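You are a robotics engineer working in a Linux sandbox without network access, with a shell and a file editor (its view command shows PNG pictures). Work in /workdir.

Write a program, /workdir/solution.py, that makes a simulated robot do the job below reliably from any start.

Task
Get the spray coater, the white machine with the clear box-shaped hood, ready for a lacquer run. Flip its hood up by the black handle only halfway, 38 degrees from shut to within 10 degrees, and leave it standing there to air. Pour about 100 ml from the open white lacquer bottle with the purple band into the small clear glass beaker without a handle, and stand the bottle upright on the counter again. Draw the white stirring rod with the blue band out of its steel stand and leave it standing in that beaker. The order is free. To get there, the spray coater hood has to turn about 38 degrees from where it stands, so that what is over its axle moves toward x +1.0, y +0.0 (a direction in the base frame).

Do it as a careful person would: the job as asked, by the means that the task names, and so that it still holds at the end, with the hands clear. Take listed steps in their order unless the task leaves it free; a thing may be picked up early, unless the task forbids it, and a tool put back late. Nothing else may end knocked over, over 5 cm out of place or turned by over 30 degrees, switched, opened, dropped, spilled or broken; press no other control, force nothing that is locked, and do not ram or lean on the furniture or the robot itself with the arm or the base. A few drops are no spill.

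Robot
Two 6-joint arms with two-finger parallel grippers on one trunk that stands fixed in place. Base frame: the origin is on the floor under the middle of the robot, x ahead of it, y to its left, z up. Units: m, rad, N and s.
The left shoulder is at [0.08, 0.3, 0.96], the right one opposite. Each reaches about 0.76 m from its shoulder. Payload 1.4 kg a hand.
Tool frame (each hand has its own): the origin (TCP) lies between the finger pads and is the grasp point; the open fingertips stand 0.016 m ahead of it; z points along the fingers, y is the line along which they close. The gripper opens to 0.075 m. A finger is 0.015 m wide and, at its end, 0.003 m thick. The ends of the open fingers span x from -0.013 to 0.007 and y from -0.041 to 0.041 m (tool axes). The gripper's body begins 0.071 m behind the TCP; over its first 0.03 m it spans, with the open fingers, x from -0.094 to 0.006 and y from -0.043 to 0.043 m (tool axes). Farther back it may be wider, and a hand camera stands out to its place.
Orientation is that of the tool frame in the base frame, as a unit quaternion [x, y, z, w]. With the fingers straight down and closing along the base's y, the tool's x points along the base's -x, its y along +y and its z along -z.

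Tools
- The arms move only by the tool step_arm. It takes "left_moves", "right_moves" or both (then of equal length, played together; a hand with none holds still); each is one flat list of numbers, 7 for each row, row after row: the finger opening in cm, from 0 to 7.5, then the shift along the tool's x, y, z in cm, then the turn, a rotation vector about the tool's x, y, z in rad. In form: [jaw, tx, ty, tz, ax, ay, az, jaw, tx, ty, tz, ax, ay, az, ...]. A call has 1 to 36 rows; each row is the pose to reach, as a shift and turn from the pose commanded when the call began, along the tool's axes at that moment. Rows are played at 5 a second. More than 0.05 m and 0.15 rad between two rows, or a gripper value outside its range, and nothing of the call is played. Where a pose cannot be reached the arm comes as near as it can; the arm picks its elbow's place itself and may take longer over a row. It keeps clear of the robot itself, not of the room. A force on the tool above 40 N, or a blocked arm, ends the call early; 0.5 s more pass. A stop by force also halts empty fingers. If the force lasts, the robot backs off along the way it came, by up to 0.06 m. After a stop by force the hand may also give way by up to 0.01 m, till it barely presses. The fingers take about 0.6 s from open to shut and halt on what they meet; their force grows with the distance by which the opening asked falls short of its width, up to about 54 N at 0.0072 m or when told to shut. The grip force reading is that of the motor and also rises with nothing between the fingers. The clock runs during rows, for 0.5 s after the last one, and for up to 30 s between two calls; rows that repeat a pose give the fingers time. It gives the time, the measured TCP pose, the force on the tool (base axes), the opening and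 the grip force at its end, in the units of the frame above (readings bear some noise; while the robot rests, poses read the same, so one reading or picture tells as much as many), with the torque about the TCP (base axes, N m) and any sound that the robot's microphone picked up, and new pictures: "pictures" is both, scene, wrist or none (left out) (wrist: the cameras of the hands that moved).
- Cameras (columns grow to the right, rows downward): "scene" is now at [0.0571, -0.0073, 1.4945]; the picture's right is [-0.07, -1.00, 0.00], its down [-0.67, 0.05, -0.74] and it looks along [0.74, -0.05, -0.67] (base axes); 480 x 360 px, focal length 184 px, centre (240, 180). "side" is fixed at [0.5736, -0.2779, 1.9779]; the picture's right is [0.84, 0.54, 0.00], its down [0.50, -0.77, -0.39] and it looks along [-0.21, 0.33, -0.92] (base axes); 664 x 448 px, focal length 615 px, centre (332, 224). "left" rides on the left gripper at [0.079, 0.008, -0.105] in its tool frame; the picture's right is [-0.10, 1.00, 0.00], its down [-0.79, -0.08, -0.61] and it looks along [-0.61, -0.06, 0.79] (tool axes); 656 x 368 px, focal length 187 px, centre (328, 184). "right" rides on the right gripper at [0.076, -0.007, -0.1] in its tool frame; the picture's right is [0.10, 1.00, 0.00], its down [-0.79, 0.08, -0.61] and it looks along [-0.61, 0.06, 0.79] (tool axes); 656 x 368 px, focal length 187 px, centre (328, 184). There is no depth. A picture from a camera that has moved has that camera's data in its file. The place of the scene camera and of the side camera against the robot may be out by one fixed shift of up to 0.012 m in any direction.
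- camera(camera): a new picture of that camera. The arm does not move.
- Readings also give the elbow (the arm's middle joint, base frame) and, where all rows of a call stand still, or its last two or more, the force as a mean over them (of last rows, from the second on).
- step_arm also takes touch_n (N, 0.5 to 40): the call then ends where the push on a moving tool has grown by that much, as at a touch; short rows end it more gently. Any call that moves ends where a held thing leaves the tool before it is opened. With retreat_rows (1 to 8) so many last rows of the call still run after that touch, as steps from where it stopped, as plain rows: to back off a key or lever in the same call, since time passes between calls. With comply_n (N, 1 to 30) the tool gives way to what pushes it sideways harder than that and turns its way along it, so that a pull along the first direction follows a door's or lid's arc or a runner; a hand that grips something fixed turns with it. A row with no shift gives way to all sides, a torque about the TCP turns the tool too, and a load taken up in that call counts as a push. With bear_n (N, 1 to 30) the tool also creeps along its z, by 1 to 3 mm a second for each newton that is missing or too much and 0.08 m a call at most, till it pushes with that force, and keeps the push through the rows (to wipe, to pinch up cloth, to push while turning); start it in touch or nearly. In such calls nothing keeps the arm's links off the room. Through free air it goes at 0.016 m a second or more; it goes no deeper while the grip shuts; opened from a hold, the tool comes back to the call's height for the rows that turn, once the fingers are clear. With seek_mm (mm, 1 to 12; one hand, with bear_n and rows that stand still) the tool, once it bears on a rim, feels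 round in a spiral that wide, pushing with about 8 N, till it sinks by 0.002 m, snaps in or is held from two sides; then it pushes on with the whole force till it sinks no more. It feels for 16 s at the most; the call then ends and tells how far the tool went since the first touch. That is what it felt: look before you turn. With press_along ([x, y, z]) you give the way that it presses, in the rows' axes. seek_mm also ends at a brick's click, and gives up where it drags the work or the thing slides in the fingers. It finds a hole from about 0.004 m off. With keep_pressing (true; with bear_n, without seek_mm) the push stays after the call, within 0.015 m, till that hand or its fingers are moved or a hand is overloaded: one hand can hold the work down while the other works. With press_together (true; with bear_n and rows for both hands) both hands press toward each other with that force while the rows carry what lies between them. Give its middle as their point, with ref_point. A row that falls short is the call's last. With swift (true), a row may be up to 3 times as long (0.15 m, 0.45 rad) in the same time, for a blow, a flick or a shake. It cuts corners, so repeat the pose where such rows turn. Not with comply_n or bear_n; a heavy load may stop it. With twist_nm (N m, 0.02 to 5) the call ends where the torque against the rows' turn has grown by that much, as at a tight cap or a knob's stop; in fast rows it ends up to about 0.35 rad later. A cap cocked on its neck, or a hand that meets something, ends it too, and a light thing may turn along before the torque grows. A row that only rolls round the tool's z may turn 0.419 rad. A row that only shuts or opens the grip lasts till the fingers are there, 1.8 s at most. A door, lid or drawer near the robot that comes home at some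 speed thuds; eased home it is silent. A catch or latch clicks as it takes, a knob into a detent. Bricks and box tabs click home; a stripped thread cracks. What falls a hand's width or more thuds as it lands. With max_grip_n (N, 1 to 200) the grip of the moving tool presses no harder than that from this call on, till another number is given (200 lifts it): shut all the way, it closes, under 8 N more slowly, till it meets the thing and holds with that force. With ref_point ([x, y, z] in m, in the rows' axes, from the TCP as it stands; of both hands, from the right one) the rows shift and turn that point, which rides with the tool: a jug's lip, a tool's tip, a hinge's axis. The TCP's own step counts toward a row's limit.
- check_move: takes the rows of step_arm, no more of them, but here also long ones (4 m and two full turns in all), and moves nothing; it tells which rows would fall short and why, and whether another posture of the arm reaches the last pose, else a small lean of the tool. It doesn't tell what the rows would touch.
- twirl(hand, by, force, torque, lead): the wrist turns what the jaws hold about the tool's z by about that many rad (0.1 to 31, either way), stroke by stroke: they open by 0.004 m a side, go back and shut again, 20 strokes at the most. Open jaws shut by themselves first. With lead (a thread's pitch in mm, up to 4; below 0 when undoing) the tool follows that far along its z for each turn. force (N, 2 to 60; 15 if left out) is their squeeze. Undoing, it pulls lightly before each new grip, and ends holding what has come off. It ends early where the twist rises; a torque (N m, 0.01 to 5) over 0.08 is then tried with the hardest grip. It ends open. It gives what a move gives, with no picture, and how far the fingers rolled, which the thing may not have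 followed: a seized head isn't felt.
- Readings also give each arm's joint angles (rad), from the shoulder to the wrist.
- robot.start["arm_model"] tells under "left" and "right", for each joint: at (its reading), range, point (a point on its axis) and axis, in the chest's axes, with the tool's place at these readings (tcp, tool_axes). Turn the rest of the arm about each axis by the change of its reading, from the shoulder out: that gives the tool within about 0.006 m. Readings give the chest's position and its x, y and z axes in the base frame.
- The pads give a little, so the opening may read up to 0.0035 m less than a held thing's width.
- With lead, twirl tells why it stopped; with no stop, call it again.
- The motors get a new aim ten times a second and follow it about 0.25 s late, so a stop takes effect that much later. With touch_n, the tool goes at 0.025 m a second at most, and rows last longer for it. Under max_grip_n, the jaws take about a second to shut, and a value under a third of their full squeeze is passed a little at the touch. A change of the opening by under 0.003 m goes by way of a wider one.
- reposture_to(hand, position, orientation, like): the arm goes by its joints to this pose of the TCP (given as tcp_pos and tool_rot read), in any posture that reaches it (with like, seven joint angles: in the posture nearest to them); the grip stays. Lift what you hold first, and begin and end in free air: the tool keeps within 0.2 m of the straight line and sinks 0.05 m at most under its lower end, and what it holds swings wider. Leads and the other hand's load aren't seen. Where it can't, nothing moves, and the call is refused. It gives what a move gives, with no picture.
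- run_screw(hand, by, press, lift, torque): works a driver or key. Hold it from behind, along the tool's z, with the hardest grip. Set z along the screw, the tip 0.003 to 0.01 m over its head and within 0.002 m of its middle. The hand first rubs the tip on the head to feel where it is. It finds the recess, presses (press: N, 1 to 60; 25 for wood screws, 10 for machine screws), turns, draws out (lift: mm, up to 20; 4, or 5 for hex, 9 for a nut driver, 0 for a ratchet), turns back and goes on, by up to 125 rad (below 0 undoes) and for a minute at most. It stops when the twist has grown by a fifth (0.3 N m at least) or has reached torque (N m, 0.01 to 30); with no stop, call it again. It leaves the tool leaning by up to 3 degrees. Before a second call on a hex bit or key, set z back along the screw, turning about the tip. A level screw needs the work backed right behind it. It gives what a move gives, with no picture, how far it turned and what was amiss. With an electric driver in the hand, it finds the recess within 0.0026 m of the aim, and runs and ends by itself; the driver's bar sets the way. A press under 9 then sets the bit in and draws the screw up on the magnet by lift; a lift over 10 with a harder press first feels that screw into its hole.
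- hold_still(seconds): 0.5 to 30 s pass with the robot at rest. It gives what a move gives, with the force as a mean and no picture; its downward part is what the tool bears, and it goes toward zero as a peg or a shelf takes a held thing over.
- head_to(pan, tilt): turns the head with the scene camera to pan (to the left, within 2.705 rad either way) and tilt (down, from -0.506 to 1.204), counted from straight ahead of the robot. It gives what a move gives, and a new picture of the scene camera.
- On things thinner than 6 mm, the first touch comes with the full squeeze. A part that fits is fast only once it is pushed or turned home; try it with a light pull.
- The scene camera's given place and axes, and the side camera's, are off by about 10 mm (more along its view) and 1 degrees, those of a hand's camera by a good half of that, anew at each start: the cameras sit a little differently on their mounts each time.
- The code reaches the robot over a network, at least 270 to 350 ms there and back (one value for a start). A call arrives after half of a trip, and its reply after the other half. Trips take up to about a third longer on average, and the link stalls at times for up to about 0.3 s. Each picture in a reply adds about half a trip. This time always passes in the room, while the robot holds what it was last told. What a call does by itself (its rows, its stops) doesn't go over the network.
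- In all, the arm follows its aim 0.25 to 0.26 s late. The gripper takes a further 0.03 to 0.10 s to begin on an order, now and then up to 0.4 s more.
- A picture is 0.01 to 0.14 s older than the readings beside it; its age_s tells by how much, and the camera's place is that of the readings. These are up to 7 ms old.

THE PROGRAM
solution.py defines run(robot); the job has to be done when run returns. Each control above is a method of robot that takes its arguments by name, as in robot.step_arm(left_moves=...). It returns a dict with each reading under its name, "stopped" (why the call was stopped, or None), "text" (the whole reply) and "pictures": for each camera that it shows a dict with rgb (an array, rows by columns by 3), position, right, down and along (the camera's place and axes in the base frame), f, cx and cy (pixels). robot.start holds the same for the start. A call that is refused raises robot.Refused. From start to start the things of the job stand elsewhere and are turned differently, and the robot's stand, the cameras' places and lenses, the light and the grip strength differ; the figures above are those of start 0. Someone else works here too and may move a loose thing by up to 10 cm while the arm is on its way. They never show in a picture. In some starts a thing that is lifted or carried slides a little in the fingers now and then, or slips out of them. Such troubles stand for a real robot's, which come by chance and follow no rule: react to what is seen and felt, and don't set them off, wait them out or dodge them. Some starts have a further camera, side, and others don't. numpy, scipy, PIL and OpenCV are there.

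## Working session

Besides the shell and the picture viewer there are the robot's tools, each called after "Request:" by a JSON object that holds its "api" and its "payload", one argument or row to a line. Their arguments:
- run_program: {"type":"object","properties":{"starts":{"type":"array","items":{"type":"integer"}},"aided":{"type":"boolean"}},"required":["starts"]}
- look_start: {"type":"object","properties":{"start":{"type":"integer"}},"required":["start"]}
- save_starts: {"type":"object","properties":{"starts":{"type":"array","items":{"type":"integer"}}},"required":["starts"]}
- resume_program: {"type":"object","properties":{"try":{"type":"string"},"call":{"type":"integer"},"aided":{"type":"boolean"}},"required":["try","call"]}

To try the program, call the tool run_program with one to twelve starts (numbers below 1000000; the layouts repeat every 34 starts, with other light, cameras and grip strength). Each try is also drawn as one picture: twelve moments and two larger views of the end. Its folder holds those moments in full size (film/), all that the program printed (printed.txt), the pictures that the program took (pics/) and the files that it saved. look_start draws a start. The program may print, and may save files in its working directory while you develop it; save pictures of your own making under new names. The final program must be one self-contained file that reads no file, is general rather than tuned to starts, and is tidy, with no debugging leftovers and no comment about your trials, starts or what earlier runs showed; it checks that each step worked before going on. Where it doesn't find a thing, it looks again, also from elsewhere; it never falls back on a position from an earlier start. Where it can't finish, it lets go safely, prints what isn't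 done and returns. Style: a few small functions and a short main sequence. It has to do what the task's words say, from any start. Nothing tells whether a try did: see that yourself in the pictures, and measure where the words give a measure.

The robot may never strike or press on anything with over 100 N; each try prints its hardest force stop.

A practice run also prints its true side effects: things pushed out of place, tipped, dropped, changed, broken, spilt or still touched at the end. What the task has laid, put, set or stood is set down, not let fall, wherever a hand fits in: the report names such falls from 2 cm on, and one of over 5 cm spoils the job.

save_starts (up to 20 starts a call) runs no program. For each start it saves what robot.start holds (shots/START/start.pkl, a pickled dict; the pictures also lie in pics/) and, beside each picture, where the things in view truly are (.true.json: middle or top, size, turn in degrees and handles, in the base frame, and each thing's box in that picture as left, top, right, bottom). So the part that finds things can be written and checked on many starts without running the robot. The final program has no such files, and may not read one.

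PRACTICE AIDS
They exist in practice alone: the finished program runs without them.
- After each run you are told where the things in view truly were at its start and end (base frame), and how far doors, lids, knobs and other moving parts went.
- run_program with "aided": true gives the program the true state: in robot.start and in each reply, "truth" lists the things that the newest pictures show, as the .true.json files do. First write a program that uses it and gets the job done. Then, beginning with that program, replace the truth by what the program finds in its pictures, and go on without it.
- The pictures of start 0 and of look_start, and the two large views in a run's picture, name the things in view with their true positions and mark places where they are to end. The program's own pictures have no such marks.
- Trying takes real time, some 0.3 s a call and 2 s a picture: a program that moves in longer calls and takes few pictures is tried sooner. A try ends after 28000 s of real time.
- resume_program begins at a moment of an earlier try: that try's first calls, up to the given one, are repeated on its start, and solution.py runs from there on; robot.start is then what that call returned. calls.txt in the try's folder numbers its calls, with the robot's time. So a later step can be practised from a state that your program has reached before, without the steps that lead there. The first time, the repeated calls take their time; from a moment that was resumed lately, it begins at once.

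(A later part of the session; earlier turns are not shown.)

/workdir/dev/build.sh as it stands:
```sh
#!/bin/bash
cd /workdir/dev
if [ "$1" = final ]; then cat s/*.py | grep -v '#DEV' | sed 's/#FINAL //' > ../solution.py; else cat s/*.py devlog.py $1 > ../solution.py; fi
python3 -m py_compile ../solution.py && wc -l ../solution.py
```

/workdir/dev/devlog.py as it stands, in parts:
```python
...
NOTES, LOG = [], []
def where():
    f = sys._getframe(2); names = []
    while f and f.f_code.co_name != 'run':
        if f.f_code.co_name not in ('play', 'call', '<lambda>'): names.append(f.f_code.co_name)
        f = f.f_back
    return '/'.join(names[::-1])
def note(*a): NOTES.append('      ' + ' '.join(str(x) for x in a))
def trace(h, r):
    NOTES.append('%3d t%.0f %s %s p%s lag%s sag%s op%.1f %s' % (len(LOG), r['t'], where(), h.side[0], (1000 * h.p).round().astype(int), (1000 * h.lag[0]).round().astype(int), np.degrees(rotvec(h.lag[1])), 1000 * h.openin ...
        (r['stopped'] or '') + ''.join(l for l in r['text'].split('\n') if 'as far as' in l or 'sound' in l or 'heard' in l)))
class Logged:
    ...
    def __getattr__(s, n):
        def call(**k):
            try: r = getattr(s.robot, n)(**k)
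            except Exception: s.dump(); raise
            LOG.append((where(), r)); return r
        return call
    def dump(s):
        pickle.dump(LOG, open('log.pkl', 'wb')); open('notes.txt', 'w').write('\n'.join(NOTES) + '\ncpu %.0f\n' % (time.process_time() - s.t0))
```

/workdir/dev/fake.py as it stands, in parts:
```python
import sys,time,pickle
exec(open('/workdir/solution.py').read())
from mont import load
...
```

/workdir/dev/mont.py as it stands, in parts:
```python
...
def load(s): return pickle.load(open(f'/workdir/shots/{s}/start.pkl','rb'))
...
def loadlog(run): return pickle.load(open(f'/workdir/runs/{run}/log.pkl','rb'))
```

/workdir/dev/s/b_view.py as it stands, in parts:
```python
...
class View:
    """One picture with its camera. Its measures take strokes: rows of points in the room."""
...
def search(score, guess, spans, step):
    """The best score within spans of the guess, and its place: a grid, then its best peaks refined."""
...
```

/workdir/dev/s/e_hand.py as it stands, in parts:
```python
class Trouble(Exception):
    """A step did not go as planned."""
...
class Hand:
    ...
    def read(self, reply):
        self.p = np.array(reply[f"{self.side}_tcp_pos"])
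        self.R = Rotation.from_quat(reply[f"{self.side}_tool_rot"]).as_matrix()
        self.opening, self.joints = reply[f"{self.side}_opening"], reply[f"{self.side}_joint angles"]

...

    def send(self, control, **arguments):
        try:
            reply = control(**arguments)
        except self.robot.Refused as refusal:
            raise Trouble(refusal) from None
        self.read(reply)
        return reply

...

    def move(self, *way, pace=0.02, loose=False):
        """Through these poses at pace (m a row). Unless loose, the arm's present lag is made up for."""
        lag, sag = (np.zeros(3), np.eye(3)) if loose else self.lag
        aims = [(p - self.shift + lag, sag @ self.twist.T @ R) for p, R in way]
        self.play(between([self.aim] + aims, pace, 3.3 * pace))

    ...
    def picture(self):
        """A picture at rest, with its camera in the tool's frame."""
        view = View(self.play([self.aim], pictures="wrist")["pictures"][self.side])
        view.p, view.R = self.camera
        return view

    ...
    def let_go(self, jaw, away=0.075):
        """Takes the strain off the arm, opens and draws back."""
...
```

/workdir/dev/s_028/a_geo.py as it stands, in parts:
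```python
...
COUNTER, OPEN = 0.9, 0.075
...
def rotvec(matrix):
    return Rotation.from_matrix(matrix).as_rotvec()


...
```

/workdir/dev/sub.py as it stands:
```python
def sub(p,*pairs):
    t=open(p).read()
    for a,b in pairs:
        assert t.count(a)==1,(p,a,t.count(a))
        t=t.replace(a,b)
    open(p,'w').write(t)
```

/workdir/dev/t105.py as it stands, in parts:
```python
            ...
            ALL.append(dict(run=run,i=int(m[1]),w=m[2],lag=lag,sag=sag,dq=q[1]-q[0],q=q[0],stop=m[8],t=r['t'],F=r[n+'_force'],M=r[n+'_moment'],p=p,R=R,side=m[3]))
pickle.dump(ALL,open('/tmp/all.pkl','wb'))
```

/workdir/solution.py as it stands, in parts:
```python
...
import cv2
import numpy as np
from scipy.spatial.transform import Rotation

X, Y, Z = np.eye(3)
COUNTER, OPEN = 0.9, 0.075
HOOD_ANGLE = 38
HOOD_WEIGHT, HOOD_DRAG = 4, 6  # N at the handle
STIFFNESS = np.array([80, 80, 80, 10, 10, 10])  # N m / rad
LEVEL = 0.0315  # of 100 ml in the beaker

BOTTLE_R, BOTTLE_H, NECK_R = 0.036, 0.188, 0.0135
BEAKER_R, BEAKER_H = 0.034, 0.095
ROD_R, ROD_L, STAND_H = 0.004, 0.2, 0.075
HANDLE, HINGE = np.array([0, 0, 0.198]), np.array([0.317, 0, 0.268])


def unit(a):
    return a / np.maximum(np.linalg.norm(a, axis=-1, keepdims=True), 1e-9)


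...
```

```bash
cd /workdir/dev; grep -h -e "look left" -e "look right" -e "pour/" /workdir/runs/030_start228391/notes.txt | sed 's#attempt/persist/raise_hood/##' | cut -c1-150 | sed -n 1,26p; for r in 025_start27 028_start27 025_start520115 028_start33; do echo == $r; grep -h -e "look left" -e "look right" -e "pour/"  -e "pour_lacquer/move" /workdir/runs/$r/notes.txt | grep -A22 -m1 "pour_lacquer/move" | sed 's#attempt/persist/##; s#pour_lacquer/persist/##' | cut -c1-130; done
```

```text
      look left shift [  8.8  -3.2 -17.2] twist [ 5.2  2.7 -1.5]
      look left shift [ 12.9  -2.8 -20.2] twist [ 5.1  2.9 -1.7]
      look left shift [ 12.9  -2.8 -20.2] twist [ 5.1  2.9 -1.7]
 19 t42 pour_lacquer/persist/pour/travel/move l p[ 417   34 1119] lag[ 4  0 40] sag[-5.9 -5.6  0.9] op69.3 
 20 t44 pour_lacquer/persist/pour/move l p[ 415   36 1106] lag[ 4 -1 39] sag[-6.5 -5.4  0.9] op69.3 
 21 t46 pour_lacquer/persist/pour/move l p[ 412   25 1100] lag[ 4 -4 47] sag[-7.  -6.5  0.8] op69.3 
 22 t48 pour_lacquer/persist/pour/move l p[ 406   38 1055] lag[0 0 0] sag[0. 0. 0.] op69.3 stopped in row 5 (left hand): the arm was blocked; the comm
 23 t50 pour_lacquer/persist/pour/move/handle_stop l p[ 414   32 1087] lag[ 5 -4 57] sag[-7.3 -7.8  0.1] op69.3 
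 24 t52 pour_lacquer/persist/pour/move l p[ 406   38 1030] lag[0 0 0] sag[0. 0. 0.] op69.3 stopped in row 4 (left hand): the arm was blocked; the comm
 25 t53 pour_lacquer/persist/pour/move/handle_stop l p[ 414   32 1058] lag[ 5 -5 58] sag[-7.1 -8.  -0.2] op69.3 
 26 t54 pour_lacquer/persist/pour/look/picture l p[ 414   33 1058] lag[ 5 -5 58] sag[-7.1 -8.  -0.2] op69.3 
      look left shift [ 12.9  -2.8 -20.2] twist [ 4.2  2.8 -1.5]
 27 t57 pour_lacquer/persist/pour/move l p[ 418   33 1070] lag[ 2 -3 55] sag[-6.5 -7.3 -0.1] op69.3 
 28 t58 pour_lacquer/persist/pour/look/picture l p[ 418   33 1070] lag[ 2 -3 55] sag[-6.5 -7.2 -0.2] op69.3 
      look left shift [ 12.9  -2.8 -20.2] twist [ 4.2  2.8 -1.5]
 29 t59 pour_lacquer/persist/pour/move l p[ 416   33 1072] lag[ 1 -1 51] sag[-6.4 -7.  -0.1] op69.3 
 30 t60 pour_lacquer/persist/pour/look/picture l p[ 416   34 1073] lag[ 2 -2 49] sag[-6.3 -6.8 -0.2] op69.3 
      look left shift [ 12.9  -2.8 -20.2] twist [ 4.2  2.8 -1.5]
 31 t61 pour_lacquer/persist/pour/move l p[ 414   36 1068] lag[ 2 -3 50] sag[-6.5 -7.3 -0.3] op69.3 
 32 t62 pour_lacquer/persist/pour/look/picture l p[ 414   36 1068] lag[ 2 -3 50] sag[-6.5 -7.3 -0.3] op69.3 
      look left shift [ 12.9  -2.8 -20.2] twist [ 4.2  2.8 -1.5]
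 33 t64 pour_lacquer/persist/pour/move l p[ 406   40 1032] lag[0 0 0] sag[0. 0. 0.] op69.3 stopped in row 2 (left hand): the arm was blocked; the comm
 34 t66 pour_lacquer/persist/pour/move/handle_stop l p[ 414   35 1060] lag[ 3 -3 60] sag[-6.9 -8.2 -0.4] op69.3 
 35 t67 pour_lacquer/persist/pour/look/picture l p[ 406   41 1022] lag[0 0 0] sag[0. 0. 0.] op69.3 stopped in row 1 (left hand): the arm was blocked; 
 36 t68 pour_lacquer/persist/pour/look/picture/handle_stop l p[ 414   36 1057] lag[ 3 -4 63] sag[-6.9 -8.8 -0.3] op69.3 
      look left shift [ 12.9  -2.8 -20.2] twist [ 4.2  2.8 -1.5]
== 025_start27
 34 t99 pour_lacquer/move r p[ 594 -127 1003] lag[ 9  1 46] sag[ 2.2 -6.8 -0.2] op71.3 
 35 t101 pour_lacquer/move r p[ 599 -125 1031] lag[10  1 66] sag[  3.5 -10.2  -0.5] op71.3 
      look right shift [ 18.   -8.6 -16.5] twist [-2.3  2.7 -0.6]
 37 t111 pour/pour/travel/move r p[ 380   71 1131] lag[ 4  9 40] sag[ 5.5 -6.1  1. ] op71.3 
 38 t112 pour/pour/move r p[ 374   78 1106] lag[ 3 10 39] sag[ 5.9 -5.6  0.9] op71.3 
 39 t115 pour/pour/move r p[ 363   86 1108] lag[ 3  6 37] sag[ 5.3 -4.7  1.1] op71.3 
 40 t116 pour/pour/move r p[ 374   79 1100] lag[ 1  5 33] sag[ 5.  -4.2  1.6] op71.3 
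 41 t118 pour/pour/move r p[ 375   81 1067] lag[-1  3 23] sag[ 3.7 -3.   1.7] op71.3 
 42 t119 pour/pour/look/picture r p[ 375   81 1067] lag[-1  3 23] sag[ 3.7 -3.   1.7] op71.3 
      look right shift [ 25.7  -5.  -17.1] twist [-2.9  1.9 -0.8]
 43 t122 pour/pour/move r p[ 444   70 1091] lag[ 0  2 29] sag[ 3.3 -3.6  1.4] op71.3 
 44 t124 pour/pour/move r p[ 440   72 1099] lag[-5  3 36] sag[ 4.1 -4.7  1.4] op71.3 
 45 t126 pour/pour/move r p[ 440   67 1091] lag[ 1  5 49] sag[ 5.1 -7.6  0.7] op71.3 
 48 t142 pour/pour/travel/move r p[ 477   83 1072] lag[ 7  9 43] sag[ 4.5 -5.6  0.5] op71.3 
 49 t144 pour/pour/move r p[ 481   95 1079] lag[ 4  7 52] sag[ 6.3 -6.9  0.4] op71.3 
 50 t146 pour/pour/move r p[ 468  101 1095] lag[ 5  5 46] sag[ 5.7 -6.1  0.7] op71.3 
 51 t148 pour/pour/move r p[ 480   93 1085] lag[ 3  5 40] sag[ 4.9 -5.2  1.2] op71.3 
 52 t150 pour/pour/move r p[ 479   95 1050] lag[ 2  3 31] sag[ 4.4 -4.4  1.3] op71.3 
 53 t151 pour/pour/look/picture r p[ 479   95 1050] lag[ 2  3 31] sag[ 4.4 -4.4  1.3] op71.3 
      look right shift [0. 0. 0.] twist [-3.1  2.3 -0.6]
 54 t154 pour/pour/move r p[ 459   96 1044] lag[-2  4 47] sag[ 5.3 -5.7  0.6] op71.3 
 55 t155 pour/pour/look/picture r p[ 459   96 1044] lag[-2  4 47] sag[ 5.3 -5.7  0.6] op71.3 
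      look right shift [0. 0. 0.] twist [-3.1  2.3 -0.6]
== 028_start27
 34 t103 pour_lacquer/move r p[ 595 -125 1004] lag[ 9  1 45] sag[ 2.4 -6.3 -0.1] op71.4 
 35 t105 pour_lacquer/move r p[ 600 -125 1032] lag[10  1 65] sag[ 3.6 -9.9 -0.5] op71.4 
      look right shift [ 21.9  -7.5 -16.1] twist [-2.3  2.7 -0.6]
 37 t114 pour/pour/travel/move r p[ 377   71 1129] lag[ 5  9 40] sag[ 5.6 -6.2  1.1] op71.4 
 38 t115 pour/pour/move r p[ 373   78 1106] lag[ 4 10 39] sag[ 5.8 -5.4  0.8] op71.4 
 39 t118 pour/pour/move r p[ 364   86 1109] lag[ 2  5 36] sag[ 5.3 -4.3  1. ] op71.4 
 40 t120 pour/pour/move r p[ 372   79 1099] lag[ 1  5 32] sag[ 4.9 -3.8  1.5] op71.4 
 41 t122 pour/pour/move r p[ 374   81 1066] lag[-1  2 23] sag[ 3.5 -2.9  1.8] op71.4 
 42 t123 pour/pour/look/picture r p[ 374   81 1066] lag[-1  3 23] sag[ 3.5 -2.9  1.8] op71.4 
      look right shift [ 27.7  -4.5 -16.3] twist [-2.9  2.  -0.7]
 43 t126 pour/pour/move r p[ 444   70 1090] lag[ 0  3 29] sag[ 3.1 -3.5  1.5] op71.4 
 44 t127 pour/pour/move r p[ 440   74 1098] lag[-4  3 37] sag[ 4.  -4.7  1. ] op71.4 
 45 t129 pour/pour/move r p[ 442   69 1091] lag[ 1  5 49] sag[ 5.4 -7.5  0.9] op71.4 
 48 t145 pour/pour/travel/move r p[ 480   84 1080] lag[ 6 10 37] sag[ 4.7 -5.7  0.7] op71.4 
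 49 t147 pour/pour/move r p[ 474   88 1036] lag[0 0 0] sag[0. 0. 0.] op71.4 stopped in row 3 (right hand): the arm was blocked; th
 50 t148 pour/pour/move/handle_stop r p[ 484   98 1060] lag[ 3  6 65] sag[ 7.  -7.7  0.3] op71.4 
 51 t151 pour/pour/move r p[ 471  102 1104] lag[ 3  4 51] sag[ 5.8 -6.2  0.7] op71.4 
 52 t152 pour/pour/move r p[ 480   94 1092] lag[ 3  4 39] sag[ 4.9 -5.   0.9] op71.4 
 53 t154 pour/pour/move r p[ 481   96 1048] lag[ 2  2 31] sag[ 4.2 -4.3  1.4] op71.4 
 54 t155 pour/pour/look/picture r p[ 481   95 1048] lag[ 2  2 31] sag[ 4.2 -4.3  1.4] op71.4 
      look right shift [0. 0. 0.] twist [-3.1  2.4 -0.6]
 55 t159 pour/pour/move r p[ 458   97 1050] lag[-2  3 44] sag[ 4.8 -5.6  0.7] op71.4 
 56 t160 pour/pour/look/picture r p[ 458   97 1050] lag[-2  3 44] sag[ 4.8 -5.5  0.7] op71.4 
== 025_start520115
 34 t98 pour_lacquer/move r p[ 474 -111 1012] lag[11  6 51] sag[ 4.1 -7.2  0.2] op70.1 
 35 t100 pour_lacquer/move r p[ 484 -103 1054] lag[ 9  3 57] sag[ 5.1 -8.7 -0.5] op69.5 
      look right shift [ -8.6 -14.5 -24.4] twist [-4.8  4.4  0.9]
 37 t107 pour/pour/travel/move r p[ 468   70 1100] lag[0 0 0] sag[0. 0. 0.] op69.3 stopped in row 17 (right hand): the arm was blo
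 38 t108 pour/pour/travel/move/handle_stop r p[ 471   72 1112] lag[ 6  3 55] sag[ 6.7 -6.6 -0.3] op69.3 
 39 t109 pour/pour/move r p[ 470   74 1114] lag[ 5  2 50] sag[ 6.2 -5.8 -0.2] op69.3 
 40 t112 pour/pour/move r p[ 456   74 1074] lag[0 0 0] sag[0. 0. 0.] op69.3 stopped in row 8 (right hand): the arm was blocked; th
 41 t113 pour/pour/move/handle_stop r p[ 464   81 1098] lag[ 1  3 63] sag[ 7.3 -7.3  0.3] op69.3 
 42 t115 pour/pour/move r p[ 463   72 1077] lag[0 0 0] sag[0. 0. 0.] op69.3 stopped in row 4 (right hand): the arm was blocked; th
 43 t116 pour/pour/move/handle_stop r p[ 469   77 1103] lag[-2  1 61] sag[ 6.9 -7.1  0.9] op69.3 
 44 t118 pour/pour/move r p[ 460   70 1056] lag[0 0 0] sag[0. 0. 0.] op69.3 stopped in row 4 (right hand): the arm was blocked; th
 45 t120 pour/pour/move/handle_stop r p[ 463   72 1073] lag[ 1  4 51] sag[ 5.9 -6.4  0.6] op69.3 
 46 t121 pour/pour/look/picture r p[ 463   72 1073] lag[ 1  4 51] sag[ 5.8 -6.4  0.7] op69.3 
      look right shift [ -8.6 -14.5 -24.4] twist [-4.1  3.4  0.9]
 47 t124 pour/pour/move r p[ 430  122 1091] lag[ 0  2 65] sag[ 7.1 -6.7  0.1] op69.3 
 48 t125 pour/pour/move r p[ 422  129 1120] lag[-1  1 60] sag[ 7.3 -6.1 -0. ] op69.3 
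 49 t127 pour/pour/move r p[ 426  114 1120] lag[ 4  5 54] sag[ 7.2 -5.7 -0.3] op69.3 
 52 t141 pour/pour/travel/move r p[ 492  -95 1075] lag[11  4 43] sag[ 3.5 -6.8 -0.8] op69.0 
 53 t143 pour/pour/move r p[ 496  -89 1084] lag[11  2 44] sag[ 4.3 -7.  -1. ] op69.0 
 54 t145 pour/pour/move r p[ 502 -102 1096] lag[ 6  0 34] sag[ 2.4 -5.5 -1.1] op69.0 
 55 t147 pour/pour/move r p[ 498  -94 1081] lag[ 4 -1 30] sag[ 2.1 -5.2 -1.7] op69.0 
 56 t149 pour/pour/move r p[ 499  -94 1048] lag[ 1 -2 20] sag[ 0.8 -3.5 -1.7] op69.0 
 57 t150 pour/pour/look/picture r p[ 499  -94 1048] lag[ 2 -2 20] sag[ 0.8 -3.7 -1.8] op69.0 
== 028_start33
 35 t111 pour_lacquer/move r p[ 549 -100  983] lag[14  5 52] sag[ 3.6 -7.4 -0.3] op70.5 
 36 t112 pour_lacquer/move r p[ 561  -94 1022] lag[13  3 63] sag[ 4.6 -9.3 -0.7] op70.5 
      look right shift [-11.2   1.7   2. ] twist [ 0.6 -1.1 -0.5]
 38 t121 pour/pour/travel/move r p[ 402  130 1096] lag[ 7 10 50] sag[ 6.7 -6.3  0.6] op70.5 
 39 t122 pour/pour/move r p[ 397  137 1095] lag[ 4  9 39] sag[ 6.3 -4.8  0.7] op70.5 
 40 t125 pour/pour/move r p[ 383  143 1083] lag[ 4  7 41] sag[ 6.1 -3.8  0.7] op70.5 
 41 t127 pour/pour/move r p[ 394  139 1078] lag[ 3  5 38] sag[ 5.7 -4.   1.2] op70.5 
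 42 t129 pour/pour/move r p[ 394  139 1046] lag[ 1  3 29] sag[ 5.  -3.   1.3] op70.5 
 43 t130 pour/pour/look/picture r p[ 394  139 1046] lag[ 1  3 29] sag[ 5.  -3.   1.3] op70.5 
      look right shift [-11.2   1.7   2. ] twist [-0.6 -0.2 -1.1]
 44 t134 pour/pour/move r p[ 393  136 1056] lag[ 0  4 48] sag[ 5.6 -4.9  1. ] op70.5 
 45 t135 pour/pour/move r p[ 382  140 1082] lag[ 1  4 52] sag[ 6.2 -5.7  0.6] op70.5 
 46 t137 pour/pour/move r p[ 392  135 1081] lag[ 3  5 55] sag[ 7.1 -6.6  0.2] op70.4 
 49 t155 pour/pour/travel/move r p[ 465  105 1073] lag[10  9 47] sag[ 6.1 -6.  -0.2] op70.4 
 50 t157 pour/pour/move r p[ 470  121 1082] lag[ 7  4 50] sag[ 6.8 -5.7 -0.5] op70.4 
 51 t159 pour/pour/move r p[ 460  127 1078] lag[ 4  3 60] sag[ 7.8 -6.1  0.1] op70.4 
 52 t161 pour/pour/move r p[ 466  120 1076] lag[ 2  2 61] sag[ 7.6 -6.7  0.5] op70.4 
 53 t163 pour/pour/move r p[ 462  118 1057] lag[ 5  3 43] sag[ 6.5 -5.2  0.3] op70.4 
 54 t164 pour/pour/look/picture r p[ 461  118 1056] lag[ 5  3 44] sag[ 6.1 -5.3  0.3] op70.4 
      look right shift [-3.9  8.2 -2.8] twist [ 0.  -0.3 -1.1]
 55 t167 pour/pour/move r p[ 472  112 1036] lag[ 6  5 50] sag[ 6.2 -5.5  0.4] op70.4 
 56 t168 pour/pour/look/picture r p[ 472  112 1037] lag[ 6  5 50] sag[ 6.2 -5.5  0.4] op70.4 
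      look right shift [-3.9  8.2 -2.8] twist [ 0.  -0.3 -1.1]
```

```bash
cd /workdir/dev; cat > t108.py <<'E'
import pickle,numpy as np
from scipy.spatial.transform import Rotation as Ro
A=[a for a in pickle.load(open('/tmp/all.pkl','rb')) if a['run']=='030_start228391']
D={a['i']:((a['p']+a['lag']).round(4).tolist(),(Ro.from_rotvec(a['sag'])*Ro.from_matrix(a['R'])).as_quat().round(5).tolist()) for a in A}
aims=[(i,D[i]) for i in (19,20,21,23,25,27,29,31,34,36,37,38,39,40,18,16)]
open('/workdir/solution.py','w').write('''
import numpy as np
from scipy.spatial.transform import Rotation as Ro
AIMS=%r
def run(robot):
    r=robot.start
    def show(tag,r,t,p):
        print(tag,'dt %%.2f'%%(r['t']-t),'lag',(1000*(np.array(p)-r['left_tcp_pos'])).round(),r['stopped'],'|',r['text'].split('stops so far')[-1][:200].replace(chr(10),' '))
    for i,(p,q) in AIMS:
        t=r['t']
        try: r=robot.reposture_to(hand='left',position=p,orientation=q,like=r['left_joint angles'])
        except robot.Refused as e: print(i,'refused',e); continue
        show(i,r,t,p)
        if i==36:
            t=r['t']; c=robot.camera(camera='left'); print(sorted(c),c['text'][:300], c['pictures']['left'].keys())
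            for k in range(3):
                q=(Ro.from_quat(q)*Ro.from_rotvec([0,0,0.007])).as_quat().tolist(); t=r['t']; R0=Ro.from_quat(r['left_tool_rot'])
                r=robot.reposture_to(hand='left',position=p,orientation=q,like=r['left_joint angles']); show('tiny',r,t,p); print((R0.inv()*Ro.from_quat(r['left_tool_rot'])).as_rotvec().round(4))
''' % aims)
E
python3 t108.py; sed -n 14,19p /workdir/runs/030_start228391/calls.txt
```

```text
14 34.0 s step_arm
15 35.8 s step_arm
16 37.5 s step_arm
17 38.5 s step_arm
18 42.5 s step_arm
19 43.6 s step_arm
```

Request:
{"api": "resume_program", "payload": {
  "try": "030_start228391",
  "call": 17,
  "aided": true
}}

```text
start 228391: the program ran to its end; ended at 60 s after 20 calls; force stops 0; side effects: lacquer spare is still touched; picture: runs/031_start228391/film.png
truly, at the start (base frame, m): spray coater hood middle [0.727, 0.12, 1.112], turned to -0.0 degrees (shut 0.0, open 75.0); lacquer bottle middle [0.556, 0.005, 0.994], turned 106.0 degrees; lab beaker middle [0.458, 0.148, 0.947], turned -36.0 degrees; wash counter top [0.5, -0.05, 0.9], turned -90.0 degrees; stirring rod middle [0.445, 0.313, 1.008], turned -180.0 degrees; stirring rod stand middle [0.445, 0.313, 0.937], turned -180.0 degrees; lid middle [0.52, -0.21, 0.908], turned -180.0 degrees; spray coater power switch middle [0.603, 0.252, 0.946], turned to -7.0 degrees (shut -7.0, open 7.0); spray coater start button middle [0.604, 0.204, 0.946], slid to -0.0 (shut 0.0, open 0.003); spray coater stop button middle [0.604, 0.154, 0.946], slid to -0.0 (shut 0.0, open 0.003); circuit board middle [0.5, -0.65, 0.908], turned -180.0 degrees; potting mould middle [0.5, 0.621, 0.925], turned -90.0 degrees; wash cupboard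 second door middle [0.41, 0.415, 0.493], turned to 0.0 degrees (shut 0.0, open 95.0); ultraviolet curing box power switch middle [0.713, -0.261, 1.048], turned to -7.0 degrees (shut -7.0, open 7.0); ultraviolet curing box start button middle [0.714, -0.308, 1.048], slid to -0.0 (shut 0.0, open 0.003); ultraviolet curing box stop button middle [0.714, -0.356, 1.048], slid to -0.0 (shut 0.0, open 0.003)
truly, at the end (base frame, m): spray coater hood middle [0.727, 0.12, 1.112], turned to -0.0 degrees (shut 0.0, open 75.0); lacquer bottle middle [0.545, 0.005, 1.004], turned 105.0 degrees; lab beaker middle [0.458, 0.148, 0.947], turned -36.0 degrees; wash counter top [0.5, -0.05, 0.9], turned -90.0 degrees; stirring rod middle [0.445, 0.313, 1.008], turned -180.0 degrees; spray coater stop button middle [0.604, 0.154, 0.946], slid to -0.0 (shut 0.0, open 0.003); spray coater start button middle [0.604, 0.204, 0.946], slid to -0.0 (shut 0.0, open 0.003); lid middle [0.52, -0.21, 0.908], turned -180.0 degrees; spray coater power switch middle [0.603, 0.252, 0.946], turned to -7.0 degrees (shut -7.0, open 7.0); spray coater dip tube middle [0.8, -0.1, 1.122], slid to 0.21 (shut 0.0, open 0.21); spray coater nozzle middle [0.779, 0.19, 1.121], slid to 0.0 (shut 0.0, open 0.14); stirring rod stand middle [0.445, 0.313, 0.937], turned -180.0 degrees; ultraviolet curing box start button middle [0.714, -0.308, 1.048], slid to -0.0 (shut 0.0, open 0.003); circuit board middle [0.5, -0.65, 0.908], turned -180.0 degrees; ultraviolet curing box stop button middle [0.714, -0.356, 1.048], slid to -0.0 (shut 0.0, open 0.003); ultraviolet curing box drawer middle [0.749, -0.37, 0.951], slid to 0.0 (shut 0.0, open 0.16)
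truly, parts that move: spray coater hood turns from 0 (shut) to 75 (open) degrees: -0 at the start, -0 to -0 on the way, -0 at the end; spray coater power switch turns from -7 (shut) to 7 (open) degrees: -7 at the start, -7 to -7 on the way, -7 at the end; spray coater start button slides from 0 (shut) to 3 (open) mm: -0 at the start, -0 to -0 on the way, -0 at the end; spray coater stop button slides from 0 (shut) to 3 (open) mm: -0 at the start, -0 to -0 on the way, -0 at the end; wash cupboard second door turns from 0 (shut) to 95 (open) degrees: 0 at the start, 0 to 0 on the way, 0 at the end; ultraviolet curing box power switch turns from -7 (shut) to 7 (open) degrees: -7 at the start, -7 to -7 on the way, -7 at the end; ultraviolet curing box start button slides from 0 (shut) to 3 (open) mm: -0 at the start, -0 to -0 on the way, -0 at the end; ultraviolet curing box stop button slides from 0 (shut) to 3 (open) mm: -0 at the start, -0 to -0 on the way, -0 at the end
ol_rot: [-0.27, 0.714, -0.51, 0.398] left_force: [0.2, -0.8, -3.0] left_moment: [0.11, 0.0, 0.03] left_opening: 0.0689 left_finger_force: 56.7 lef
['pictures', 'stopped', 'taken', 'text', 'truth'] taken dict_keys(['position', 'right', 'down', 'along', 'f', 'cx', 'cy', 'age_s', 'rgb'])
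tiny dt 1.50 lag [ 2. -3. 46.] None | t: 51.1 left_tcp_pos: [0.415, 0.0348, 1.074] left_tool_rot: [-0.27, 0.713, -0.508, 0.4] left_force: [-1.3, 0.8, -2.4] left_moment: [0.09, 0.02, 0.03] left_opening: 0.0689 left_finger_force: 57.3 left_
[-0.0008 -0.0047  0.0031]
tiny dt 1.00 lag [ 2. -3. 46.] None | t: 52.1 left_tcp_pos: [0.4147, 0.0347, 1.0739] left_tool_rot: [-0.269, 0.714, -0.509, 0.399] left_force: [-0.1, -0.6, -2.0] left_moment: [0.05, 0.06, 0.02] left_opening: 0.0689 left_finger_force: 57.1
[0.0007 0.0038 0.0002]
tiny dt 1.00 lag [ 2. -3. 46.] None | t: 53.1 left_tcp_pos: [0.4147, 0.0347, 1.0736] left_tool_rot: [-0.267, 0.715, -0.506, 0.401] left_force: [-0.1, -0.2, -3.9] left_moment: [-0.01, -0.02, 0.04] left_opening: 0.0689 left_finger_force: 57
[-0.0026 -0.0016  0.0078]
37 dt 1.10 lag [ 2. -4. 58.] None | t: 54.2 left_tcp_pos: [0.4161, 0.0349, 1.0735] left_tool_rot: [-0.267, 0.715, -0.496, 0.413] left_force: [0.4, 0.8, -7.5] left_moment: [-0.03, -0.06, 0.02] left_opening: 0.0689 left_finger_force: 57.4
38 dt 1.20 lag [ 2. -4. 54.] None | t: 55.4 left_tcp_pos: [0.4134, 0.0374, 1.1068] left_tool_rot: [-0.176, 0.769, -0.373, 0.489] left_force: [0.6, 1.6, -8.6] left_moment: [-0.15, -0.13, -0.03] left_opening: 0.0689 left_finger_force: 56.
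39 dt 1.10 lag [ 5. -5. 43.] None | t: 56.5 left_tcp_pos: [0.4098, 0.0308, 1.1282] left_tool_rot: [-0.112, 0.785, -0.278, 0.542] left_force: [-1.7, 1.4, -4.2] left_moment: [-0.04, 0.06, -0.08] left_opening: 0.0689 left_finger_force: 56.
40 dt 1.20 lag [ 6. -5. 40.] None | t: 57.7 left_tcp_pos: [0.4161, 0.041, 1.116] left_tool_rot: [0.026, 0.796, -0.063, 0.602] left_force: [-2.8, 4.3, -7.4] left_moment: [0.0, 0.08, -0.05] left_opening: 0.0689 left_finger_force: 57.3 lef
18 dt 1.30 lag [10. -3. 46.] None | t: 59.0 left_tcp_pos: [0.5391, -0.0023, 1.0453] left_tool_rot: [-0.025, 0.811, -0.021, 0.584] left_force: [-6.0, 6.1, -6.7] left_moment: [0.01, 0.08, -0.08] left_opening: 0.0689 left_finger_force: 57.
16 dt 1.10 lag [ 9. -2. 27.] None | t: 60.1 left_tcp_pos: [0.5354, -0.0001, 1.0183] left_tool_rot: [-0.014, 0.828, -0.008, 0.56] left_force: [2.6, -2.0, -2.6] left_moment: [-0.05, 0.04, -0.01] left_opening: 0.0688 left_finger_force: 56.
```

```bash
cut -c1-60 /workdir/runs/031_start228391/printed.txt
```

```text
19 dt 1.50 lag [ 5.  1. 29.] None | t: 40.0 left_tcp_pos: [0
20 dt 1.00 lag [ 5. -2. 36.] None | t: 41.0 left_tcp_pos: [0
21 dt 1.20 lag [ 5. -2. 48.] None | t: 42.2 left_tcp_pos: [0
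23 dt 1.10 lag [ 3. -2. 52.] None | t: 43.3 left_tcp_pos: [0
25 dt 1.20 lag [ 4. -3. 44.] None | t: 44.5 left_tcp_pos: [0
27 dt 1.00 lag [ 4. -4. 55.] None | t: 45.5 left_tcp_pos: [0
29 dt 1.00 lag [ 2. -2. 52.] None | t: 46.5 left_tcp_pos: [0
31 dt 1.00 lag [ 2. -2. 49.] None | t: 47.5 left_tcp_pos: [0
34 dt 1.10 lag [ 2. -2. 46.] None | t: 48.6 left_tcp_pos: [0
36 dt 1.00 lag [ 2. -3. 46.] None | t: 49.6 left_tcp_pos: [0
['pictures', 'stopped', 'taken', 'text', 'truth'] taken dict
tiny dt 1.50 lag [ 2. -3. 46.] None | t: 51.1 left_tcp_pos: 
[-0.0008 -0.0047  0.0031]
tiny dt 1.00 lag [ 2. -3. 46.] None | t: 52.1 left_tcp_pos: 
[0.0007 0.0038 0.0002]
tiny dt 1.00 lag [ 2. -3. 46.] None | t: 53.1 left_tcp_pos: 
[-0.0026 -0.0016  0.0078]
37 dt 1.10 lag [ 2. -4. 58.] None | t: 54.2 left_tcp_pos: [0
38 dt 1.20 lag [ 2. -4. 54.] None | t: 55.4 left_tcp_pos: [0
39 dt 1.10 lag [ 5. -5. 43.] None | t: 56.5 left_tcp_pos: [0
40 dt 1.20 lag [ 6. -5. 40.] None | t: 57.7 left_tcp_pos: [0
18 dt 1.30 lag [10. -3. 46.] None | t: 59.0 left_tcp_pos: [0
16 dt 1.10 lag [ 9. -2. 27.] None | t: 60.1 left_tcp_pos: [0
```

```bash
cd /workdir/dev; cp -r s s_030; python3 - <<'E'
from mont import loadlog
L=loadlog('030_start228391'); print(L[33][1]['pictures'], L[33][1]['stopped'])
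from sub import sub
t=open('s/e_hand.py').read()
a=t.index("    def send(self, control"); b=t.index("    def move(self, *way")
t=t[:a]+'''    def by_rows(self, aims, **options):
        p, R = self.aim
        rows = [float(v) for q, S in aims for v in (100 * self.jaw, *100 * (q - p) @ R, *rotvec(R.T @ S))]
        return self.send(self.robot.step_arm, **{f"{self.side}_moves": rows}, **options)

    def by_joints(self, aim):
        return self.send(self.robot.reposture_to, hand=self.side, position=aim[0].tolist(), like=self.joints,
                         orientation=Rotation.from_matrix(aim[1]).as_quat().tolist())

    def send(self, control, **arguments):
        try:
            reply = control(**arguments)
        except self.robot.Refused as refusal:
            note("REFUSED", refusal)  #DEV
            raise Trouble(refusal) from None
        self.read(reply)
        return reply

    def advance(self, aims, **options):
        """Sends the first of these aims, and returns those with the reply.
        An arm that sags far under its load goes by its joints, as rows would end as if it were blocked."""
        if self.grip and self.lag[0][2] - self.shift[2] > 0.05:
            with suppress(Trouble):
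                return aims[:1], self.by_joints(aims[0])
        return aims[:36], self.by_rows(aims[:36], **options)

    def play(self, aims, **options):
        """Goes through these aims, and keeps track of the last one that the arm has taken."""
        while aims:
            lag = self.lag
            part, reply = self.advance(aims, **options)
            aims, short = aims[len(part):], re.search(r"as far as the arm can: rows? (\\d+)", reply["text"])
            self.aim = (self.p, self.R) if reply["stopped"] else part[int(short[1]) - 1 if short else -1]
            trace(self, reply)  #DEV
            if self.grip and self.opening < self.grip.jaw / 2:
                grip, self.grip = self.grip, None
                self.let_go(min(grip.jaw + 0.02, OPEN))
                raise Trouble(f"the {grip.name} slipped out of the fingers")
            if reply["stopped"]:
                reply = self.handle_stop(reply["stopped"], part[-1], *lag)
            elif short:
                raise Trouble(f"the {self.side} arm fell short")
        return reply

    def handle_stop(self, why, goal, lag, sag):
        """A stop puts the aim at the hand, and a loaded arm then sinks: it is given a known aim again.
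        Where only the load's sag was taken for a block, the move goes on."""
        if self.grip:
            sagged = "blocked;" in why and np.linalg.norm(goal[0] - lag - self.p) < 0.06
            aim = goal if sagged else (self.p + lag, sag @ self.R)
            reply, self.aim = self.by_joints(aim), aim
            trace(self, reply)  #DEV
            if sagged:
                return reply
        raise (Blocked if "blocked" in why else Trouble)(why)

'''+t[b:]
open('s/e_hand.py','w').write(t)
sub('s/e_hand.py',("""        view = View(self.play([self.aim], pictures="wrist")["pictures"][self.side])
""","""        pictures = self.play([self.aim], pictures="wrist")["pictures"]
        view = View((pictures or self.robot.camera(camera=self.side)["pictures"])[self.side])
"""))
sub('devlog.py',("            except Exception: s.dump(); raise\n            LOG.append((where(), r))","            except Exception: s.dump(); raise\n            s.last = n; LOG.append((where(), r))"),
("(len(LOG), r['t'], where(), h.side[0],","(len(LOG), r['t'], where() + ('*' if h.robot.last == 'reposture_to' else ''), h.side[0],"),
("not in ('play', 'call', '<lambda>')","not in ('play', 'call', '<lambda>', 'advance', 'send', 'by_rows', 'by_joints')"))
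E
./build.sh
```

```text
{} None
1080 ../solution.py
```

Request:
{"api": "run_program", "payload": {
  "starts": [228391,520115,27],
  "aided": true
}}

```text
start 228391: the program ran to its end; ended at 278 s after 171 calls; force stops 0; side effects: spilled 77 ml or g; something was spilt; picture: runs/032_start228391/film.png
truly, at the start (base frame, m): spray coater hood middle [0.727, 0.12, 1.112], turned to -0.0 degrees (shut 0.0, open 75.0); lacquer bottle middle [0.556, 0.005, 0.994], turned 106.0 degrees; lab beaker middle [0.458, 0.148, 0.947], turned -36.0 degrees; wash counter top [0.5, -0.05, 0.9], turned -90.0 degrees; stirring rod middle [0.445, 0.313, 1.008], turned -180.0 degrees; stirring rod stand middle [0.445, 0.313, 0.937], turned -180.0 degrees; lid middle [0.52, -0.21, 0.908], turned -180.0 degrees; spray coater power switch middle [0.603, 0.252, 0.946], turned to -7.0 degrees (shut -7.0, open 7.0); spray coater start button middle [0.604, 0.204, 0.946], slid to -0.0 (shut 0.0, open 0.003); spray coater stop button middle [0.604, 0.154, 0.946], slid to -0.0 (shut 0.0, open 0.003); circuit board middle [0.5, -0.65, 0.908], turned -180.0 degrees; potting mould middle [0.5, 0.621, 0.925], turned -90.0 degrees; wash cupboard second door middle [0.41, 0.415, 0.493], turned to 0.0 degrees (shut 0.0, open 95.0); ultraviolet curing box power switch middle [0.713, -0.261, 1.048], turned to -7.0 degrees (shut -7.0, open 7.0); ultraviolet curing box start button middle [0.714, -0.308, 1.048], slid to -0.0 (shut 0.0, open 0.003); ultraviolet curing box stop button middle [0.714, -0.356, 1.048], slid to -0.0 (shut 0.0, open 0.003)
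truly, at the end (base frame, m): spray coater hood middle [0.73, 0.12, 1.232], turned to 38.1 degrees (shut 0.0, open 75.0); lacquer bottle middle [0.522, 0.005, 0.994], turned 102.0 degrees; lab beaker middle [0.457, 0.148, 0.947], turned -36.0 degrees; wash counter top [0.5, -0.05, 0.9], turned -90.0 degrees; stirring rod middle [0.434, 0.146, 0.991], turned 179.0 degrees; stirring rod stand middle [0.445, 0.313, 0.937], turned -180.0 degrees; potting mould middle [0.5, 0.621, 0.925], turned -90.0 degrees; lid middle [0.52, -0.21, 0.908], turned -180.0 degrees; circuit board middle [0.5, -0.65, 0.908], turned -180.0 degrees; spray coater power switch middle [0.603, 0.252, 0.946], turned to -7.0 degrees (shut -7.0, open 7.0); spray coater start button middle [0.604, 0.204, 0.946], slid to -0.0 (shut 0.0, open 0.003)
truly, parts that move: spray coater hood turns from 0 (shut) to 75 (open) degrees: -0 at the start, -0 to 38.1 on the way, 38.1 at the end; spray coater power switch turns from -7 (shut) to 7 (open) degrees: -7 at the start, -7 to -7 on the way, -7 at the end; spray coater start button slides from 0 (shut) to 3 (open) mm: -0 at the start, -0 to -0 on the way, -0 at the end; spray coater stop button slides from 0 (shut) to 3 (open) mm: -0 at the start, -0 to -0 on the way, -0 at the end; wash cupboard second door turns from 0 (shut) to 95 (open) degrees: 0 at the start, 0 to 0 on the way, 0 at the end; ultraviolet curing box power switch turns from -7 (shut) to 7 (open) degrees: -7 at the start, -7 to -7 on the way, -7 at the end; ultraviolet curing box start button slides from 0 (shut) to 3 (open) mm: -0 at the start, -0 to -0 on the way, -0 at the end; ultraviolet curing box stop button slides from 0 (shut) to 3 (open) mm: -0 at the start, -0 to -0 on the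 way, -0 at the end

start 520115: the program ran to its end; ended at 342 s after 198 calls; force stops 0; side effects: none; picture: runs/032_start520115/film.png
truly, at the start (base frame, m): spray coater hood middle [0.777, 0.12, 1.112], turned to -0.0 degrees (shut 0.0, open 75.0); lacquer bottle middle [0.49, -0.115, 0.994], turned -135.0 degrees; lab beaker middle [0.512, 0.027, 0.947], turned -16.0 degrees; wash counter top [0.55, -0.05, 0.9], turned -90.0 degrees; stirring rod middle [0.495, 0.299, 1.008], turned -180.0 degrees; stirring rod stand middle [0.495, 0.299, 0.937], turned -180.0 degrees; lid middle [0.57, -0.21, 0.908], turned -180.0 degrees; spray coater power switch middle [0.653, 0.252, 0.946], turned to -7.0 degrees (shut -7.0, open 7.0); spray coater stop button middle [0.654, 0.154, 0.946], slid to -0.0 (shut 0.0, open 0.003); circuit board middle [0.55, -0.65, 0.908], turned -180.0 degrees; potting mould middle [0.55, 0.607, 0.925], turned -90.0 degrees; ultraviolet curing box start button middle [0.764, -0.308, 1.048], slid to -0.0 (shut 0.0, open 0.003); ultraviolet curing box power switch middle [0.763, -0.261, 1.048], turned to -7.0 degrees (shut -7.0, open 7.0); ultraviolet curing box stop button middle [0.764, -0.356, 1.048], slid to -0.0 (shut 0.0, open 0.003); ultraviolet curing box drawer middle [0.799, -0.37, 0.951], slid to 0.0 (shut 0.0, open 0.16); wash cupboard second door middle [0.46, 0.415, 0.493], turned to 0.0 degrees (shut 0.0, open 95.0)
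truly, at the end (base frame, m): spray coater hood middle [0.779, 0.12, 1.23], turned to 37.4 degrees (shut 0.0, open 75.0); lacquer bottle middle [0.518, -0.105, 0.994], turned -153.0 degrees; lab beaker middle [0.512, 0.027, 0.947], turned -16.0 degrees; wash counter top [0.55, -0.05, 0.9], turned -90.0 degrees; stirring rod middle [0.488, 0.034, 0.99], turned 171.0 degrees; stirring rod stand middle [0.496, 0.299, 0.937], turned 180.0 degrees; potting mould middle [0.55, 0.607, 0.925], turned -90.0 degrees; lid middle [0.57, -0.21, 0.908], turned -180.0 degrees; circuit board middle [0.55, -0.65, 0.908], turned -180.0 degrees; spray coater power switch middle [0.653, 0.252, 0.946], turned to -7.0 degrees (shut -7.0, open 7.0)
truly, parts that move: spray coater hood turns from 0 (shut) to 75 (open) degrees: -0 at the start, -0 to 37.4 on the way, 37.4 at the end; spray coater power switch turns from -7 (shut) to 7 (open) degrees: -7 at the start, -7 to -7 on the way, -7 at the end; spray coater stop button slides from 0 (shut) to 3 (open) mm: -0 at the start, -0 to -0 on the way, -0 at the end; ultraviolet curing box start button slides from 0 (shut) to 3 (open) mm: -0 at the start, -0 to -0 on the way, -0 at the end; ultraviolet curing box power switch turns from -7 (shut) to 7 (open) degrees: -7 at the start, -7 to -7 on the way, -7 at the end; ultraviolet curing box stop button slides from 0 (shut) to 3 (open) mm: -0 at the start, -0 to -0 on the way, -0 at the end; ultraviolet curing box drawer slides from 0 (shut) to 160 (open) mm: 0 at the start, 0 to 0 on the way, 0 at the end; wash cupboard second door turns from 0 (shut) to 95 (open) degrees: 0 at the start, 0 to 0 on the way, 0 at the end
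Trying again, as stopped in row 1 (right hand): the held thing left the tool; the commanded pose is now the measured one.

start 27: the program ran to its end; ended at 306 s after 196 calls; force stops 0; side effects: none; picture: runs/032_start27/film.png
truly, at the start (base frame, m): spray coater hood middle [0.777, 0.12, 1.112], turned to -0.0 degrees (shut 0.0, open 75.0); lacquer bottle middle [0.602, -0.128, 0.994], turned 117.0 degrees; lab beaker middle [0.56, 0.039, 0.947], turned 42.0 degrees; wash counter top [0.55, -0.05, 0.9], turned -90.0 degrees; stirring rod middle [0.495, 0.329, 1.008], turned -180.0 degrees; lid middle [0.57, -0.21, 0.908], turned -180.0 degrees; stirring rod stand middle [0.495, 0.329, 0.937], turned -180.0 degrees; spray coater power switch middle [0.653, 0.252, 0.946], turned to -7.0 degrees (shut -7.0, open 7.0); spray coater start button middle [0.654, 0.204, 0.946], slid to -0.0 (shut 0.0, open 0.003); spray coater stop button middle [0.654, 0.154, 0.946], slid to -0.0 (shut 0.0, open 0.003); circuit board middle [0.55, -0.65, 0.908], turned -180.0 degrees; ultraviolet curing box drawer middle [0.799, -0.37, 0.951], slid to 0.0 (shut 0.0, open 0.16); potting mould middle [0.55, 0.637, 0.925], turned -90.0 degrees; wash cupboard second door middle [0.46, 0.415, 0.493], turned to 0.0 degrees (shut 0.0, open 95.0)
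truly, at the end (base frame, m): spray coater hood middle [0.781, 0.12, 1.236], turned to 39.3 degrees (shut 0.0, open 75.0); lacquer bottle middle [0.601, -0.131, 0.994], turned 118.0 degrees; lab beaker middle [0.56, 0.039, 0.947], turned 42.0 degrees; wash counter top [0.55, -0.05, 0.9], turned -90.0 degrees; stirring rod middle [0.537, 0.048, 0.991], turned 163.0 degrees; stirring rod stand middle [0.495, 0.329, 0.937], turned -180.0 degrees; lid middle [0.57, -0.21, 0.908], turned -180.0 degrees; potting mould middle [0.55, 0.637, 0.925], turned -90.0 degrees
truly, parts that move: spray coater hood turns from 0 (shut) to 75 (open) degrees: -0 at the start, -0 to 39.4 on the way, 39.3 at the end; spray coater power switch turns from -7 (shut) to 7 (open) degrees: -7 at the start, -7 to -7 on the way, -7 at the end; spray coater start button slides from 0 (shut) to 3 (open) mm: -0 at the start, -0 to -0 on the way, -0 at the end; spray coater stop button slides from 0 (shut) to 3 (open) mm: -0 at the start, -0 to -0 on the way, -0 at the end; ultraviolet curing box drawer slides from 0 (shut) to 160 (open) mm: 0 at the start, 0 to 0 on the way, 0 at the end; wash cupboard second door turns from 0 (shut) to 95 (open) degrees: 0 at the start, 0 to 0 on the way, 0 at the end; spray coater nozzle slides from 0 (shut) to 140 (open) mm: 0 at the start, 0 to 0 on the way, 0 at the end; vacuum chamber vent valve turns from 0 (shut) to 90 (open) degrees: 0 at the start, 0 to 0 on the way, 0 at the end
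```

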